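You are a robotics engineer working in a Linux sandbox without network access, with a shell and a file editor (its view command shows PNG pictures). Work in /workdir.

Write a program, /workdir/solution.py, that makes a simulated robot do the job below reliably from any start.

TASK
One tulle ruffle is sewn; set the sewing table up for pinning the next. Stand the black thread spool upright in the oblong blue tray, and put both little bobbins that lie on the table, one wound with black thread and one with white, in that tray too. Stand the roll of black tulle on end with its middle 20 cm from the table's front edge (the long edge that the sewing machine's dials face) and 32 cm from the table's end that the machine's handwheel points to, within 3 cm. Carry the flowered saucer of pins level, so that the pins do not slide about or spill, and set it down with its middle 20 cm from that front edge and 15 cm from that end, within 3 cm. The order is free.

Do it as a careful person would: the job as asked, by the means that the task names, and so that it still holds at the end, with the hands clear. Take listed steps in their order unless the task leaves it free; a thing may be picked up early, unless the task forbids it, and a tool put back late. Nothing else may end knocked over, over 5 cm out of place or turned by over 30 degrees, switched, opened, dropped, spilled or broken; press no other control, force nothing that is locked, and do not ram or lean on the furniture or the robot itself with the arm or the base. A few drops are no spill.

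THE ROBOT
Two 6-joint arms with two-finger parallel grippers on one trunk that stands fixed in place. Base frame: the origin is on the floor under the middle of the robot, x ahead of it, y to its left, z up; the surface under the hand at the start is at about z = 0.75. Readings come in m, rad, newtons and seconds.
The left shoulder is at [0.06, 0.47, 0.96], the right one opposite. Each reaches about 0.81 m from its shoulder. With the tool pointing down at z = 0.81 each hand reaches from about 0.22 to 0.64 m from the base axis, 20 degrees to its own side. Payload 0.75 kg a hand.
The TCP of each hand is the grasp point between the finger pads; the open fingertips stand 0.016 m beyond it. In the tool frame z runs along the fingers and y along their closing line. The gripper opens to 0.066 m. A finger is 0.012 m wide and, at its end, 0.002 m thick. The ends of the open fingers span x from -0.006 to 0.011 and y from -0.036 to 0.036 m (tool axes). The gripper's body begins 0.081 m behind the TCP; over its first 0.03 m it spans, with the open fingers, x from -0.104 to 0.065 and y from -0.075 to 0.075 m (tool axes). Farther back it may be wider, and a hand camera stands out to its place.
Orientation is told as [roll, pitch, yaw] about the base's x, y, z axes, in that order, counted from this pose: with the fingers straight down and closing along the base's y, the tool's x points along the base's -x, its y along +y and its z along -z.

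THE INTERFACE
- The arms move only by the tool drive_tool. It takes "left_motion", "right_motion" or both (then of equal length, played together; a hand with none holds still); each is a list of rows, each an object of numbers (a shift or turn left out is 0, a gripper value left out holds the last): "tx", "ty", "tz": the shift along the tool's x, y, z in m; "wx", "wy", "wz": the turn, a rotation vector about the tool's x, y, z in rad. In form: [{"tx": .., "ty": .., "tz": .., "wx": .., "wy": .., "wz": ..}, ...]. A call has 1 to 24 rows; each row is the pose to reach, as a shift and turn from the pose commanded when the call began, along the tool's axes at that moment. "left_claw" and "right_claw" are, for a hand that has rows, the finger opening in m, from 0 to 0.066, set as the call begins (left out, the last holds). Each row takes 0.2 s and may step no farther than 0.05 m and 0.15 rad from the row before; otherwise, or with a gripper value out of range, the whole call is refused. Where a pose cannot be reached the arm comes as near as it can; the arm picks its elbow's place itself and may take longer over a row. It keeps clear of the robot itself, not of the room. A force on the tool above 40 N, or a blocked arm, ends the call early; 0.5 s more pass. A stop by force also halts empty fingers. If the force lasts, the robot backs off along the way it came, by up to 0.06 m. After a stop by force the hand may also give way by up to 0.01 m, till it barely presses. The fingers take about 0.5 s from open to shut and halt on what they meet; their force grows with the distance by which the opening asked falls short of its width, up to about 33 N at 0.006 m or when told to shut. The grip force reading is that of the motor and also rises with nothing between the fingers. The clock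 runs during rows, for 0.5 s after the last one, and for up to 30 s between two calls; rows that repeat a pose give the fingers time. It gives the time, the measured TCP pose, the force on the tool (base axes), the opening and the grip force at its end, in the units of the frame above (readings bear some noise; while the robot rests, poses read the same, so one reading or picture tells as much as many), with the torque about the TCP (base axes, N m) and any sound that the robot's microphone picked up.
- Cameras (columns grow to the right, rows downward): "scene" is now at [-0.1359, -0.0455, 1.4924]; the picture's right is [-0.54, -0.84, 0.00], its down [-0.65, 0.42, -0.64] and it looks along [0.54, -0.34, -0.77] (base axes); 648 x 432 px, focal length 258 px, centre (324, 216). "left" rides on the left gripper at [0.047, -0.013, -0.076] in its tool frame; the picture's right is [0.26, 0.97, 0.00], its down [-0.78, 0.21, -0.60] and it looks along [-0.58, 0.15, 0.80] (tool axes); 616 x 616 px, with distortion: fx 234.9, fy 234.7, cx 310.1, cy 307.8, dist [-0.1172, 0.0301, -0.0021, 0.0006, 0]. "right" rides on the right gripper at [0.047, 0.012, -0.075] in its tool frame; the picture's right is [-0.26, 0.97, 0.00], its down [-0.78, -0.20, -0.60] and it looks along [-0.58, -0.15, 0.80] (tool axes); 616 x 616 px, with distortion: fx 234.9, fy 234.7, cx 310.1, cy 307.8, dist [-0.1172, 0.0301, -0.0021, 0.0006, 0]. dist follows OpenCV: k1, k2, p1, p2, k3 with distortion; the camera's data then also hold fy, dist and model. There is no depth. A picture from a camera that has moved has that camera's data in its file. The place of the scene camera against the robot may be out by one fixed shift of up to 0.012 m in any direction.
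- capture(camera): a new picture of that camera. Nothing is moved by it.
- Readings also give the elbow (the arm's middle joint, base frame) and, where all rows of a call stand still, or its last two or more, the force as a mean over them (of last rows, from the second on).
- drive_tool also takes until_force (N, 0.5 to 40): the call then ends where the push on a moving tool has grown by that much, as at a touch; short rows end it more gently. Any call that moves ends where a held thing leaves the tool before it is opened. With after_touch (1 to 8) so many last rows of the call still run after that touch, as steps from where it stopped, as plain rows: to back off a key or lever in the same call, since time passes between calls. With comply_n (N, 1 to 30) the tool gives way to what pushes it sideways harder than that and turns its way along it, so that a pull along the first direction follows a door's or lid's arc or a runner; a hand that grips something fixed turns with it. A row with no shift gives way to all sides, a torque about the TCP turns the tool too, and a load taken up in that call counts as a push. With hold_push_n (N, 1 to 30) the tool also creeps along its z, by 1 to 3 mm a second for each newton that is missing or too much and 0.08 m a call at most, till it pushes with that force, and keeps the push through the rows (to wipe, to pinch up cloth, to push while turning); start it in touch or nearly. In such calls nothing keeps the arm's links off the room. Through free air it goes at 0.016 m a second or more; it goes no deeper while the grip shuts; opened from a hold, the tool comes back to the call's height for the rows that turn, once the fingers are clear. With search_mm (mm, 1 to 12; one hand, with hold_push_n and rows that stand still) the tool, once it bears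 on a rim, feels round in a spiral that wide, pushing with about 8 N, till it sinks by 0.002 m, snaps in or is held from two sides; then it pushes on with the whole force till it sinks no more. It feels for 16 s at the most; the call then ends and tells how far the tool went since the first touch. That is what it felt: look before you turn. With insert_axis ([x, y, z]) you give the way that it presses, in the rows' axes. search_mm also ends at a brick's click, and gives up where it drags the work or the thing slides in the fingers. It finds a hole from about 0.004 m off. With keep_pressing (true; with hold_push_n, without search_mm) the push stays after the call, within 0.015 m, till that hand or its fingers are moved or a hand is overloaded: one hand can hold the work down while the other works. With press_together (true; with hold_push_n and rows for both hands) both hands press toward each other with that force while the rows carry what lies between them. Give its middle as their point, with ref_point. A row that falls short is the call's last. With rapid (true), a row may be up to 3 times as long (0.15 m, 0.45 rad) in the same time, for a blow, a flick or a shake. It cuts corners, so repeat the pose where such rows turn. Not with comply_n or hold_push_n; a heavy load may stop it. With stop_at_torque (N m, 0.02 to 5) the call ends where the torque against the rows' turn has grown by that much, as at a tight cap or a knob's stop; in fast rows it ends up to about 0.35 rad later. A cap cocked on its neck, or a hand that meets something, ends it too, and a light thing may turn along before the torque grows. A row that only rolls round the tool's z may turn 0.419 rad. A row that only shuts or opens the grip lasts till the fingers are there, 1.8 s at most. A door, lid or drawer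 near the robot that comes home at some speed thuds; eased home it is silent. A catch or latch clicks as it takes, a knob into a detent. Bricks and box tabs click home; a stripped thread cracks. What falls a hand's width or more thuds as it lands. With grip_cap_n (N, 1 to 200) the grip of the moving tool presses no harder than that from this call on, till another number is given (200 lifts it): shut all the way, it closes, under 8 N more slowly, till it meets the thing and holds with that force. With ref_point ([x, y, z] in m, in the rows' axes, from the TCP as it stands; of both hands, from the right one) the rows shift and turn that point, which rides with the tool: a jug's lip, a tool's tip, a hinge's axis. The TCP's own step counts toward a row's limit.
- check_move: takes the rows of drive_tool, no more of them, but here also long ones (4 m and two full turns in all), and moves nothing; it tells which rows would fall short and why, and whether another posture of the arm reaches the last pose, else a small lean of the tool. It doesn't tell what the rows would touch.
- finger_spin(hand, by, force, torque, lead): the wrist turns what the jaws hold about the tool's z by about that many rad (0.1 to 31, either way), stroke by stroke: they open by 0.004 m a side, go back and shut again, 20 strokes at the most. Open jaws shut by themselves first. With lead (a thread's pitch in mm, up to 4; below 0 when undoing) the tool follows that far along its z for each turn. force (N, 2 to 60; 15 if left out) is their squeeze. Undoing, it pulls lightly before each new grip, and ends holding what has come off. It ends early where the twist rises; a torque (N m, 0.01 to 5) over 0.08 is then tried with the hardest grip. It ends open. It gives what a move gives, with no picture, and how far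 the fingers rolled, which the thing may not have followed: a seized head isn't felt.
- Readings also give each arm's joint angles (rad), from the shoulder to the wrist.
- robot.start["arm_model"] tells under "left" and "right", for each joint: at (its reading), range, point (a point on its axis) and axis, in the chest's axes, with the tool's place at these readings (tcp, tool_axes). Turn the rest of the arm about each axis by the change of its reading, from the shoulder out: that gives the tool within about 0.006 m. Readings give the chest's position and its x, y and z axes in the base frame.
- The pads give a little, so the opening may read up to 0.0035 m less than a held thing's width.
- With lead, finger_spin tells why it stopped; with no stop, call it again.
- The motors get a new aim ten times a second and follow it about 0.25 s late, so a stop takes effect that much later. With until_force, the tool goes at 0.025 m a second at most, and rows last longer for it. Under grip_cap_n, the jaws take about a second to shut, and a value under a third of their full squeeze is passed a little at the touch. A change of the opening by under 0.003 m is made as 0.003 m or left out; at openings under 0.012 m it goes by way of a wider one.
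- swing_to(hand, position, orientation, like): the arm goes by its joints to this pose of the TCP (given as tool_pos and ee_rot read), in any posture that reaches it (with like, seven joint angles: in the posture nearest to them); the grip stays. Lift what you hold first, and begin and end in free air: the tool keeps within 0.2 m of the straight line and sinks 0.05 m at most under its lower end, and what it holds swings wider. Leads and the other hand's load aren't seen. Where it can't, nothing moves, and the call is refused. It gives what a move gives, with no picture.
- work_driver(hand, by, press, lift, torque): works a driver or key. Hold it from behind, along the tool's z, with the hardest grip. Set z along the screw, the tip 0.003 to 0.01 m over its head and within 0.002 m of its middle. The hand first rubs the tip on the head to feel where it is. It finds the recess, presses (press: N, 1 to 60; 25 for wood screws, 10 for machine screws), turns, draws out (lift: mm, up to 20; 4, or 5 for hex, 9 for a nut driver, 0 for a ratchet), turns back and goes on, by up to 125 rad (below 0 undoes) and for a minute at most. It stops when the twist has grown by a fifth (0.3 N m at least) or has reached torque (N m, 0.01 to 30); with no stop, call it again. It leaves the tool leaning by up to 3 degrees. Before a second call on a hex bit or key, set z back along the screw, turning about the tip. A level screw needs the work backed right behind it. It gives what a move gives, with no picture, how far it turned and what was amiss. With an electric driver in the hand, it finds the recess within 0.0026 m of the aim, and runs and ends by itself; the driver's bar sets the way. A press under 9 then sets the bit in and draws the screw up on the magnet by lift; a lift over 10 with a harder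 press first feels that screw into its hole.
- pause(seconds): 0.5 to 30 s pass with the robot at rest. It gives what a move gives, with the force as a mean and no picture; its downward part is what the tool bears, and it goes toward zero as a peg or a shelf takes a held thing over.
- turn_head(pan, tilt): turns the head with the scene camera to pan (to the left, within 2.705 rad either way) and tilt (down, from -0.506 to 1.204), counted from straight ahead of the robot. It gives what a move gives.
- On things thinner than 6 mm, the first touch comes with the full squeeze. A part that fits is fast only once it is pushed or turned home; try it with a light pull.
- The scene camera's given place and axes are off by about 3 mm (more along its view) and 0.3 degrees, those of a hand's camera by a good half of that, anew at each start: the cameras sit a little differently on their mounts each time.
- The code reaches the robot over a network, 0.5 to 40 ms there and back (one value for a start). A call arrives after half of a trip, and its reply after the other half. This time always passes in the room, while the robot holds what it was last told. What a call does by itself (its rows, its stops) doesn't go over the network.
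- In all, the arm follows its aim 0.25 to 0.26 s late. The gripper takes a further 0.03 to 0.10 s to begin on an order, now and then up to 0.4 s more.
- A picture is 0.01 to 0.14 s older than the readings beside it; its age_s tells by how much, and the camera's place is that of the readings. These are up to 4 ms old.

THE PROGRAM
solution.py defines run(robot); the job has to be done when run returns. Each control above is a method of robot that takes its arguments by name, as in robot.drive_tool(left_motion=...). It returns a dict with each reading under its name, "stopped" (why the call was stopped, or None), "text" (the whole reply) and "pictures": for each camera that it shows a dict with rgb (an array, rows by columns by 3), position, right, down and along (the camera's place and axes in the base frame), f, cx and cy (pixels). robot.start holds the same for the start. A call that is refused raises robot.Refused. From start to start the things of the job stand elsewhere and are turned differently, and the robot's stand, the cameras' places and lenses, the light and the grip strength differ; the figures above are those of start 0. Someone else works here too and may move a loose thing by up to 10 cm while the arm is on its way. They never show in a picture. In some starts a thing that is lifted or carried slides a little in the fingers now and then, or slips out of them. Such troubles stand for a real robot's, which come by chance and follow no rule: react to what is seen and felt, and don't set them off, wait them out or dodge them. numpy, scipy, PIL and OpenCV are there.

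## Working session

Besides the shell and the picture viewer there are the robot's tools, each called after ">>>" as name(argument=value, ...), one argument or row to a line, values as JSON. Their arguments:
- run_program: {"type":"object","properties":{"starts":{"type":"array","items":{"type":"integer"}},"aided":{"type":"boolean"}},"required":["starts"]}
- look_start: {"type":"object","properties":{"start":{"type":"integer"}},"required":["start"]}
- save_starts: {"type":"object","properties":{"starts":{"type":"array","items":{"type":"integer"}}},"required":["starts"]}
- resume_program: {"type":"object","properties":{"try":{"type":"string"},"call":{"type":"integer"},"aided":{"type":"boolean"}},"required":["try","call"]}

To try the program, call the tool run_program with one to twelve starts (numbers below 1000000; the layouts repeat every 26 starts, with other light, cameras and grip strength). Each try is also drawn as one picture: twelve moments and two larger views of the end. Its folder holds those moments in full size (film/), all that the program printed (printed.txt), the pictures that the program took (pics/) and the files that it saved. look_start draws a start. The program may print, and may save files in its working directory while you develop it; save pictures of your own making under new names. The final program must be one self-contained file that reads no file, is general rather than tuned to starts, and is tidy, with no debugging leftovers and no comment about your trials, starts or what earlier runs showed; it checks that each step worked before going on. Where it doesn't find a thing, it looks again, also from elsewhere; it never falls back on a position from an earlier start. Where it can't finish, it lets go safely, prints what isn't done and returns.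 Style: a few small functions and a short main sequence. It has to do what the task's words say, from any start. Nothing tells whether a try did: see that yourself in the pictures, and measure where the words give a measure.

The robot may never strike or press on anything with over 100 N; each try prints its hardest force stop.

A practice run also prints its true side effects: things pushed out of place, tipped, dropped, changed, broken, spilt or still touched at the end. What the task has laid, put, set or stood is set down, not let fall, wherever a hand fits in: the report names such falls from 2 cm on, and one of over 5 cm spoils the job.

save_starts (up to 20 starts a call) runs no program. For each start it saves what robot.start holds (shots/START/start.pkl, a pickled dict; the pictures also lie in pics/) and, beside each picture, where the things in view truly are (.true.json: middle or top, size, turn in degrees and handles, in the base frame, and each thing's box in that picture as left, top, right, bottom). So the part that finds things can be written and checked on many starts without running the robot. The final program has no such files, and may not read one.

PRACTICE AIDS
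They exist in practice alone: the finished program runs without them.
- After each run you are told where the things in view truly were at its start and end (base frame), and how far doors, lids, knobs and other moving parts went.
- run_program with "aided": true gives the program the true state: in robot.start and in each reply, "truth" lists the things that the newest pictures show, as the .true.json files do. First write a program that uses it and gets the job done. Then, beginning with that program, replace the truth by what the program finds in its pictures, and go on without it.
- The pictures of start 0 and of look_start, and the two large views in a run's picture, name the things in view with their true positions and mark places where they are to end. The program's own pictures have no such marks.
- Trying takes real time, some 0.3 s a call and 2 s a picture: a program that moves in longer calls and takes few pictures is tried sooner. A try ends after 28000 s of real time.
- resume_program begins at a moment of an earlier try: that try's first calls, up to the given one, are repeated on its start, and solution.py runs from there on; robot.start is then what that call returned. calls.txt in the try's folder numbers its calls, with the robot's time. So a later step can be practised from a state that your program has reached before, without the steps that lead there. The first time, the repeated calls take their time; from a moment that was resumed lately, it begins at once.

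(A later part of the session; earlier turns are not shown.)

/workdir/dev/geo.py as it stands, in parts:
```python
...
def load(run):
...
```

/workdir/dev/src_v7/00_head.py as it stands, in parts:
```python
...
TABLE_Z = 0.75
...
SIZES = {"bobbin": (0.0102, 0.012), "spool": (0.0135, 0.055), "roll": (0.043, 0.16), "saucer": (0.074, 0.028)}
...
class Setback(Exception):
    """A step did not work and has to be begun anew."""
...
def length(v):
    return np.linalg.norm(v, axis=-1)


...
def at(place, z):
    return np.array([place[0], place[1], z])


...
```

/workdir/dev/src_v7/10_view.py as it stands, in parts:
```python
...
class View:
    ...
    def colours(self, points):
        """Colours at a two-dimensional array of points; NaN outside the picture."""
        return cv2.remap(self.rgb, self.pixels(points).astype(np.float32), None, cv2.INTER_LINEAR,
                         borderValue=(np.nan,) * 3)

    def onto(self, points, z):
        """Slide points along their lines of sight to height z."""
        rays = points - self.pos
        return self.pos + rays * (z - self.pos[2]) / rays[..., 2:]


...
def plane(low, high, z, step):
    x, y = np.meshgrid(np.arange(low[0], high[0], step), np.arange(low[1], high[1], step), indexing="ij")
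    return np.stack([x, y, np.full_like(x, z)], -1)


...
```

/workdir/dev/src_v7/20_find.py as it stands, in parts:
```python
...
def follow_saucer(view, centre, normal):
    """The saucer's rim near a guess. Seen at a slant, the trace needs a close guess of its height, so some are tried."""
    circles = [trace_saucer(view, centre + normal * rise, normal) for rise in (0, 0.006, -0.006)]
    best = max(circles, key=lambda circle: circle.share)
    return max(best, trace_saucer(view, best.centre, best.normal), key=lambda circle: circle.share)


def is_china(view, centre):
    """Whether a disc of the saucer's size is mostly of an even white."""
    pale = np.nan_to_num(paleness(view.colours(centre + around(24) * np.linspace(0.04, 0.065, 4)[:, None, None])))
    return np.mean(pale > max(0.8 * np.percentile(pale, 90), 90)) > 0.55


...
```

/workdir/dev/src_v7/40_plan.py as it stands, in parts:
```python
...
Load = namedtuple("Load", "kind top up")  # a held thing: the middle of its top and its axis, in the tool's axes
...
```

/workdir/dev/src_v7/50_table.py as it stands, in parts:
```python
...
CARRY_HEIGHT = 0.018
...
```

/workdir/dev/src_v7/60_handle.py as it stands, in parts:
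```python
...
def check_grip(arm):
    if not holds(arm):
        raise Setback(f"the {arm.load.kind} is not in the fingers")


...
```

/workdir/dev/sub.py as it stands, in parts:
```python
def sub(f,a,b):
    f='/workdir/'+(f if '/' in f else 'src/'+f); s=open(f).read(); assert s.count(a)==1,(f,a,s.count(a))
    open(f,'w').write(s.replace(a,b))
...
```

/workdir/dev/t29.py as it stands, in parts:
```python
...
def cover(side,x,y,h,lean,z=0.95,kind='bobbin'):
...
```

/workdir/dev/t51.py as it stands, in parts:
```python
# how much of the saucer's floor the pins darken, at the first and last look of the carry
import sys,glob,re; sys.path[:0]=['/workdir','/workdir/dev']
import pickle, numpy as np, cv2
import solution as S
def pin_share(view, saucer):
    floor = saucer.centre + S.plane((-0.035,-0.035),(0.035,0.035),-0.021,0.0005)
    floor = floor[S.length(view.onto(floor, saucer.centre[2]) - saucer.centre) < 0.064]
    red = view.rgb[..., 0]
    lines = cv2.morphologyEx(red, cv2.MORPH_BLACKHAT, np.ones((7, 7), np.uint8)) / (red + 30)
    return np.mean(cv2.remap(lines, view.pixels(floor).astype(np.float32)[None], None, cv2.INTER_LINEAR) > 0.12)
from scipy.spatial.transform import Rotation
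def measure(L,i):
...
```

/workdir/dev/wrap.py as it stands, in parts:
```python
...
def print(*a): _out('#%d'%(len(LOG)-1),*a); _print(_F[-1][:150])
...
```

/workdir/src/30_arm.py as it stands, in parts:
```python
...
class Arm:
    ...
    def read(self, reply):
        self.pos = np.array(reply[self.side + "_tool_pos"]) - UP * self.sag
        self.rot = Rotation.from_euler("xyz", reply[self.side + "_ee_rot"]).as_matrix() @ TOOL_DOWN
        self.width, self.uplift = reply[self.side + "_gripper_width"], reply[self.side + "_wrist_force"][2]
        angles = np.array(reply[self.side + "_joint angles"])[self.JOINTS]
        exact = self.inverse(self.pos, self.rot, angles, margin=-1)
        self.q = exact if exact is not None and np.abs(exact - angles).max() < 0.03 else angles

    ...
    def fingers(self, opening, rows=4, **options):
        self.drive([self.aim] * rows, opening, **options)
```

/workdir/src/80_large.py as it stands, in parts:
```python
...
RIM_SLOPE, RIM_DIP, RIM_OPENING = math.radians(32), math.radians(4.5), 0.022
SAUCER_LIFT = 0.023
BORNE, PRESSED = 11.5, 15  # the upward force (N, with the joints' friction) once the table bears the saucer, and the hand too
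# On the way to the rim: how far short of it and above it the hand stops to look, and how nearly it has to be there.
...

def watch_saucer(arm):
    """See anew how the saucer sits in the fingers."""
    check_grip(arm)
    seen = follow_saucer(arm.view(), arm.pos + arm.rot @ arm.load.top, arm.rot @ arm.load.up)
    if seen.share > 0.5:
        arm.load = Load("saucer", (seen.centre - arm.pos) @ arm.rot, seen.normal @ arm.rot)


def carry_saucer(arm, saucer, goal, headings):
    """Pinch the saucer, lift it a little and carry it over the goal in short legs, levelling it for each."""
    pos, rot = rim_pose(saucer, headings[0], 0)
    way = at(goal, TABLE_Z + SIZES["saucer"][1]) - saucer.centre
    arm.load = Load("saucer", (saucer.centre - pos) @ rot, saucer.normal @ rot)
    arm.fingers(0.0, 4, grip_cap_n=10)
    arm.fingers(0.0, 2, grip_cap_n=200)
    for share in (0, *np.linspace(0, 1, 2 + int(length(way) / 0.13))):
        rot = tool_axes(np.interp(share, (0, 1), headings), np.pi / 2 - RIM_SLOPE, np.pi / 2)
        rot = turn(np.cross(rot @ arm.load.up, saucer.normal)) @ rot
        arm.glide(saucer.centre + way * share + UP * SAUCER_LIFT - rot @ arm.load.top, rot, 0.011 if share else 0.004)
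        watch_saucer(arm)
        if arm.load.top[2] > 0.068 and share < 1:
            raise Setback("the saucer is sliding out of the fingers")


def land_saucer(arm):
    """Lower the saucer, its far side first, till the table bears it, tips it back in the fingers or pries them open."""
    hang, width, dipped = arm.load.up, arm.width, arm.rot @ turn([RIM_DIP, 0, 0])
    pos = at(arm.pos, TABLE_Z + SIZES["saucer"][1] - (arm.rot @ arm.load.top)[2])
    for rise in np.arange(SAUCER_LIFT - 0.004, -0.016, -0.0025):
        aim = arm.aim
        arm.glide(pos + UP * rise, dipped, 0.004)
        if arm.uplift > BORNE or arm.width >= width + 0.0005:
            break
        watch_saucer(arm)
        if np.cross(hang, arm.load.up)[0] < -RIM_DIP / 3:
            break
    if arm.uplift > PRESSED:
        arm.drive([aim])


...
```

```bash
cd /workdir; python3 - <<'EOF'
import sys
sys.path[:0]=['/workdir/dev']
from sub import sub
sub('20_find.py','''def is_china(view, centre):''','''def pin_share(view, centre):
    """How much of the floor of the saucer with this rim shows thin dark lines."""
    floor = centre + plane((-0.035, -0.035), (0.035, 0.035), -0.021, 0.0005)
    red = np.nan_to_num(view.colours(floor)[..., 0])
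    lines = cv2.morphologyEx(red, cv2.MORPH_BLACKHAT, np.ones((15, 15), np.uint8)) > 0.12 * (red + 30)
    return np.mean(lines & (length(view.onto(floor, centre[2]) - centre) < 0.064))


def is_china(view, centre):''')
sub('80_large.py','''SAUCER_LIFT = 0.023
''','')
sub('80_large.py',"UP * SAUCER_LIFT -","UP * CARRY_HEIGHT -")
sub('80_large.py',"np.arange(SAUCER_LIFT - 0.004, -0.016, -0.0025)","np.arange(CARRY_HEIGHT - 0.002, -0.016, -0.0025)")
sub('80_large.py','''    """See anew how the saucer sits in the fingers."""
    check_grip(arm)
    seen = follow_saucer(arm.view(), arm.pos + arm.rot @ arm.load.top, arm.rot @ arm.load.up)
    if seen.share > 0.5:
        arm.load = Load("saucer", (seen.centre - arm.pos) @ arm.rot, seen.normal @ arm.rot)
''','''    """See anew how the saucer sits in the fingers. Returns how much of its floor the pins cover."""
    check_grip(arm)
    view = arm.view()
    seen = follow_saucer(view, arm.pos + arm.rot @ arm.load.top, arm.rot @ arm.load.up)
    if seen.share > 0.5:
        arm.load = Load("saucer", (seen.centre - arm.pos) @ arm.rot, seen.normal @ arm.rot)
    return pin_share(view, arm.pos + arm.rot @ arm.load.top)
''')
sub('80_large.py','''    way = at(goal, TABLE_Z + SIZES["saucer"][1]) - saucer.centre
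''','''    way, pins = at(goal, TABLE_Z + SIZES["saucer"][1]) - saucer.centre, []
''')
sub('80_large.py','''        watch_saucer(arm)
        if arm.load.top[2] > 0.068 and share < 1:
            raise Setback("the saucer is sliding out of the fingers")
''','''        pins.append(watch_saucer(arm))
        if arm.load.top[2] > 0.068 and share < 1:
            raise Setback("the saucer is sliding out of the fingers")
    if pins[-1] < pins[0] / 6:
        print("Not done: keeping the pins in the saucer")
''')
s=open('/workdir/dev/t51.py').read()
a=s.index('def pin_share'); b=s.index('from scipy')
s=s[:a]+'def pin_share(view, saucer): return S.pin_share(view, saucer.centre)\n'+s[b:]
open('/workdir/dev/t51.py','w').write(s)
EOF
./build.sh dev; grep -n "watch_saucer" -A8 dev/hooks.py | head -30; python3 dev/t51.py 040 039 038 037 036 035 034 | awk '{m=9;M=0; for(i=2;i<=NF;i++){if($i<m)m=$i; if($i>M)M=$i}; if (NR<3) print; else printf "%s %.2f-%.2f; ", substr($1,10), m, M}'
```

```text
36:_wrap('watch_saucer',lambda r,arm:'w%.4f c%s roll %.1f pitch %.1f z%d true%s'%(arm.width,_mm(arm.load.top),np.degrees(arm.load.up[0]),np.degrees(math.asin(-arm.load.up[2])),arm.pos[2]*1e3,[(t['centre'][2],t['tilt']) for t in truth('flowered saucer')]))
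37-_wrap('saucer_headings',lambda r,*a:str(np.degrees(r)))
38-_wrap('follow_core',lambda r,view,top:'%s%s %.2f'%(_mm(r.centre),_d('roll',r.centre),r.share))
040_start220 0.109 0.106 0.103 0.102 0.000 0.001 0.001 0.001 0.001 0.001 0.001 0.001
039_start220 0.109 0.109 0.109 0.110 0.053 0.077 0.072 0.072 0.076
205 0.14-0.16; 208 0.10-0.11; 213 0.11-0.14; 214 0.12-0.13; 215 0.04-0.10; 216 0.10-0.13; 217 0.12-0.14; 218 0.13-0.15; 219 0.12-0.14; 220 0.08-0.11; 220 0.12-0.13; 221 0.13-0.14; 222 0.10-0.14; 201 0.12-0.13; 202 0.12-0.14; 203 0.13-0.14; 204 0.11-0.12; 205 0.15-0.16; 206 0.11-0.14; 206 0.12-0.15; 207 0.13-0.15; 208 0.09-0.10; 209 0.10-0.13; 210 0.11-0.13; 211 0.12-0.13; 212 0.13-0.14; 169 0.08-0.10; 179 0.05-0.07; 180 0.13-0.15; 181 0.14-0.17; 182 0.13-0.14; 183 0.09-0.12; 185 0.13-0.14; 186 0.11-0.12; 187 0.14-0.16; 188 0.08-0.14; 189 0.03-0.05; 189 0.03-0.06; 200 0.12-0.15; 155 0.13-0.16; 158 0.04-0.07; 169 0.09-0.10; 170 0.09-0.11; 171 0.14-0.17; 172 0.12-0.14; 173 0.10-0.12; 174 0.10-0.14; 175 0.07-0.10; 175 0.09-0.11; 176 0.03-0.11; 177 0.13-0.14; 178 0.11-0.12; 103 0.12-0.15; 145 0.15-0.17; 155 0.13-0.16; 157 0.14-0.16; 158 0.06-0.10; 160 0.14-0.15; 161 0.12-0.15; 162 0.13-0.14; 164 0.11-0.13; 166 0.12-0.14; 167 0.11-0.14; 168 0.13-0.16; 
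```

```bash
cd /workdir; cp -r src dev/src_v8; ./build.sh final; wc -l solution.py; awk 'length>140' solution.py | wc -l; python3 -m pyflakes solution.py 2>&1 | head; grep -n "truth\|open(\|pickle\|LOG\|start [0-9]\|earlier\|trial" solution.py; sed -n 1,150p src/20_find.py
```

```text
1374 solution.py
0
python3.13: No module named pyflakes

# ---------------------------------------------------------------- finding things

def find_table_edge(view, low, high, z, across):
    """The straight edge where wood begins along base axis `across`: a point on it and its slant (rad), or None."""
    grid = plane(low, high, z, 0.002)
    wood = np.nan_to_num(tan(view.colours(grid)))
    grid, wood = (grid.swapaxes(0, 1), wood.T.copy()) if across == 0 else (grid, wood)
    rise = np.gradient(cv2.GaussianBlur(wood, (0, 1), 1.5), axis=1)
    middle, slants = len(rise) // 2, np.linspace(-0.12, 0.12, 121)
    votes = np.array([cv2.warpAffine(rise, np.array([[1, -s, s * middle], [0, 1, 0]]), rise.shape[::-1]).mean(0)
                      for s in slants])
    slant, place = np.unravel_index(votes.argmax(), votes.shape)
    return (grid[middle, place], slants[slant]) if votes.max() > 4 else None


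def spot_roll(view, low, high):
    """The top of the roll from afar: a ring of card on a dark column that stands out against the table."""
    radius, height = SIZES["roll"]
    feet = ring_spots(view, low, high, 0, 40)[None] - UP * height
    if not feet.size:
        return None
    away = unit((feet - view.pos) * [1, 1, 0])
    sights = [(np.cross(UP, away) * s, z) for s in (-1, 1) for z in (0.02, 0.06, 0.1, 0.14)] + [(-away, 0), (away, height)]

    def dark(points):
        return np.nan_to_num(np.clip((125 - view.colours(points)[0, :, 0]) / 50, 0, 1))

    score = np.mean([dark(feet + out * (radius - 0.015) + UP * z) - dark(feet + out * (radius + 0.008) + UP * z)
                     for out, z in sights], 0)
    good = np.flatnonzero(score > max(0.45, score.max() - 0.12))
    return feet[0, good[0]] + UP * height if len(good) else None


def ring_spots(view, low, high, least, most):
    """Places at the height of the roll's top that look like its ring of card in black tulle."""
    grid = plane(low, high, TABLE_Z + SIZES["roll"][1], 0.002)
    red = cv2.GaussianBlur(view.colours(grid)[..., 0], (0, 0), 0.8)
    ring = np.mean([neighbours(red, radius, 16) for radius in (9.2, 9.7, 10.2)], 0)
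    steps = np.sort(ring - np.maximum(neighbours(red, 15, 16), neighbours(red, 4, 16)), 0)
    return peaks(steps[2:12].mean(0), grid, least, 9, most)


def trace_core(view, centre):
    return trace_circle(view, centre, UP, CORE_RADIUS, rise_of(lambda rgb: rgb[..., 0] ** 2 / 150), [(1.45, 0.7), (1.3, 0.8)])


def follow_core(view, centre):
    """The roll's core near a guess. With a finger in it, the trace needs a close guess of its height, so some are tried."""
    return max((trace_core(view, centre + UP * rise) for rise in (0, 0.008, -0.008, -0.016)), key=lambda circle: circle.share)


def find_roll(view, low, high):
    """The top of the roll from near by."""
    circles = [trace_core(view, spot) for spot in ring_spots(view, low, high, 4, 3)]
    return best_circle(circles, view, TABLE_Z + SIZES["roll"][1], 0.55)


def best_circle(circles, view, z, least):
    """The most complete of the circles whose size suits their height."""
    circles = [c for c in circles if c.share > least and abs(c.centre[2] - z) < 0.01 + 0.12 * length(c.centre - view.pos)]
    return max(circles, key=lambda c: c.share, default=None)


def rise_of(measure):
    def change(rgb):
        values = measure(rgb)
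        return (values - np.median(values[:, :4], 1, keepdims=True)) / 100
    return change


def trace_saucer(view, centre, normal):
    return trace_circle(view, centre, normal, SIZES["saucer"][0], rise_of(paleness),
                        [(1.25, 0.75), (1.12, 0.88), (1.07, 0.93)], 90)


def follow_saucer(view, centre, normal):
    """The saucer's rim near a guess. Seen at a slant, the trace needs a close guess of its height, so some are tried."""
    circles = [trace_saucer(view, centre + normal * rise, normal) for rise in (0, 0.006, -0.006)]
    best = max(circles, key=lambda circle: circle.share)
    return max(best, trace_saucer(view, best.centre, best.normal), key=lambda circle: circle.share)


def pin_share(view, centre):
    """How much of the floor of the saucer with this rim shows thin dark lines."""
    floor = centre + plane((-0.035, -0.035), (0.035, 0.035), -0.021, 0.0005)
    red = np.nan_to_num(view.colours(floor)[..., 0])
    lines = cv2.morphologyEx(red, cv2.MORPH_BLACKHAT, np.ones((15, 15), np.uint8)) > 0.12 * (red + 30)
    return np.mean(lines & (length(view.onto(floor, centre[2]) - centre) < 0.064))


def is_china(view, centre):
    """Whether a disc of the saucer's size is mostly of an even white."""
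    pale = np.nan_to_num(paleness(view.colours(centre + around(24) * np.linspace(0.04, 0.065, 4)[:, None, None])))
    return np.mean(pale > max(0.8 * np.percentile(pale, 90), 90)) > 0.55


def find_saucer(view, low, high):
    """The rim of the saucer, a white disc on the darker table."""
    grid = plane(low, high, TABLE_Z + SIZES["saucer"][1], 0.004)
    rgb = cv2.GaussianBlur(view.colours(grid), (0, 0), 1.0)
    steps = np.sort(np.nan_to_num(neighbours(paleness(rgb), 15, 24) - neighbours(paleness(rgb), 22, 24)), 0)
    on_wood = (neighbours(tan(rgb), 22, 24) - neighbours(tan(rgb), 15, 24) > 12).mean(0) > 0.35
    circles = [trace_saucer(view, spot, UP) for spot in peaks(steps[6:18].mean(0) * on_wood, grid, 15, 9, 3)]
    circles = [follow_saucer(view, circle.centre, UP) for circle in circles if circle.share > 0.2]
    return best_circle([circle for circle in circles if is_china(view, circle.centre)], view, grid[0, 0, 2], 0.55)


def change_from_face(rgb):
    face = np.median(rgb[:, :4], 1, keepdims=True)
    return length(rgb - face) / (length(face) + 1)


def find_flanges(view, low, high, z, radius, least=0.7):
    """Centres of pale discs with a dark hole, as on top of a bobbin or spool, at about height z."""
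    grid = plane(low, high, z, radius / 8)
    rgb = cv2.GaussianBlur(view.colours(grid), (0, 0), 0.8)
    ring = np.sort(neighbours(paleness(rgb), 5), 0)
    white = (np.abs(neighbours(warmth(rgb), 5).mean(0)) < 0.1) & (ring[6] > 45)
    circles = []
    for spot in peaks((ring[0] - paleness(rgb)) / (ring[6] + 10) * white, grid, 0.15, 7, 10):
        circle = best_circle([trace_circle(view, spot, UP, radius, change_from_face, [(0.55, 2.0), (0.6, 1.4)])], view, z, least)
        if circle and length(view.onto(spot, circle.centre[2]) - circle.centre) < 0.2 * radius:
            circles.append(circle)
    centres = [circle.centre for circle in sorted(circles, key=lambda circle: abs(circle.centre[2] - z))]
    return [centre for i, centre in enumerate(centres)
            if all(length(view.onto(centre, other[2]) - other) > radius for other in centres[:i])]


def thread_is_black(view, top):
    """Whether a spool's side is black; None if it is seen from too steeply above."""
    toward = view.pos - top
    if length(toward[:2]) < 0.28 * toward[2]:
        return None
    bearing = math.atan2(toward[1], toward[0])
    side = np.array([[top + 0.012 * along(bearing + a) - UP * depth for a in (-0.4, 0, 0.4)] for depth in (0.016, 0.022, 0.028)])
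    flange = np.median(view.colours(top + 0.009 * around(8)[None]))
    rgb = np.median(view.colours(side), (0, 1)) / flange
    return bool(rgb.max() < 0.6 and np.ptp(rgb) < 0.21)


Thing = namedtuple("Thing", "kind top wanted")  # wanted is None for a spool whose thread has not been seen


def stands_out(view, top, radius):
    """Whether a disc is seen clearly enough, on wood or on the tray, not to be a glint on the cloth."""
    rgb = view.colours(top + around(16) * radius * np.array([1.5, 2.2])[:, None, None])
    sight = view.pos - top
    return np.mean((warmth(rgb) > 0.03) | (blueness(rgb) > 0.04)) > 0.2 and length(sight[:2]) < max(1.5 * sight[2], 0.14)
```

```bash
cd /workdir; python3 - <<'EOF'
import ast,re,builtins
s=open('solution.py').read(); t=ast.parse(s)
defs=set()
for n in ast.walk(t):
    if isinstance(n,(ast.FunctionDef,ast.ClassDef)): defs.add(n.name)
for n in t.body:
    if isinstance(n,ast.Assign):
        for x in ast.walk(n.targets[0]):
            if isinstance(x,ast.Name): defs.add(x.id)
print('unused:',[d for d in defs if len(re.findall(r'\b'+d+r'\b',s))<2])
stored={n.id for n in ast.walk(t) if isinstance(n,ast.Name) and isinstance(n.ctx,ast.Store)}|{a.arg for n in ast.walk(t) if isinstance(n,ast.arguments) for a in n.args+n.kwonlyargs+[x for x in (n.vararg,n.kwarg) if x]}
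import solution
print('undefined:',{n.id for n in ast.walk(t) if isinstance(n,ast.Name)}-stored-defs-set(dir(builtins))-set(dir(solution)))
print(sorted(((n.end_lineno-n.lineno+1,n.name) for n in ast.walk(t) if isinstance(n,ast.FunctionDef)),reverse=True)[:8])
EOF
md5sum solution.py
```

```text
unused: ['run']
undefined: {'setback'}
[(26, 'pick_up'), (24, 'put_in_tray'), (23, 'travel'), (22, 'place_roll'), (20, 'best_stance'), (19, 'saucer_headings'), (18, 'place_saucer'), (18, 'missing_from_tray')]
4cb0605e0a97f5ede436cf991c9dfed0  solution.py
```

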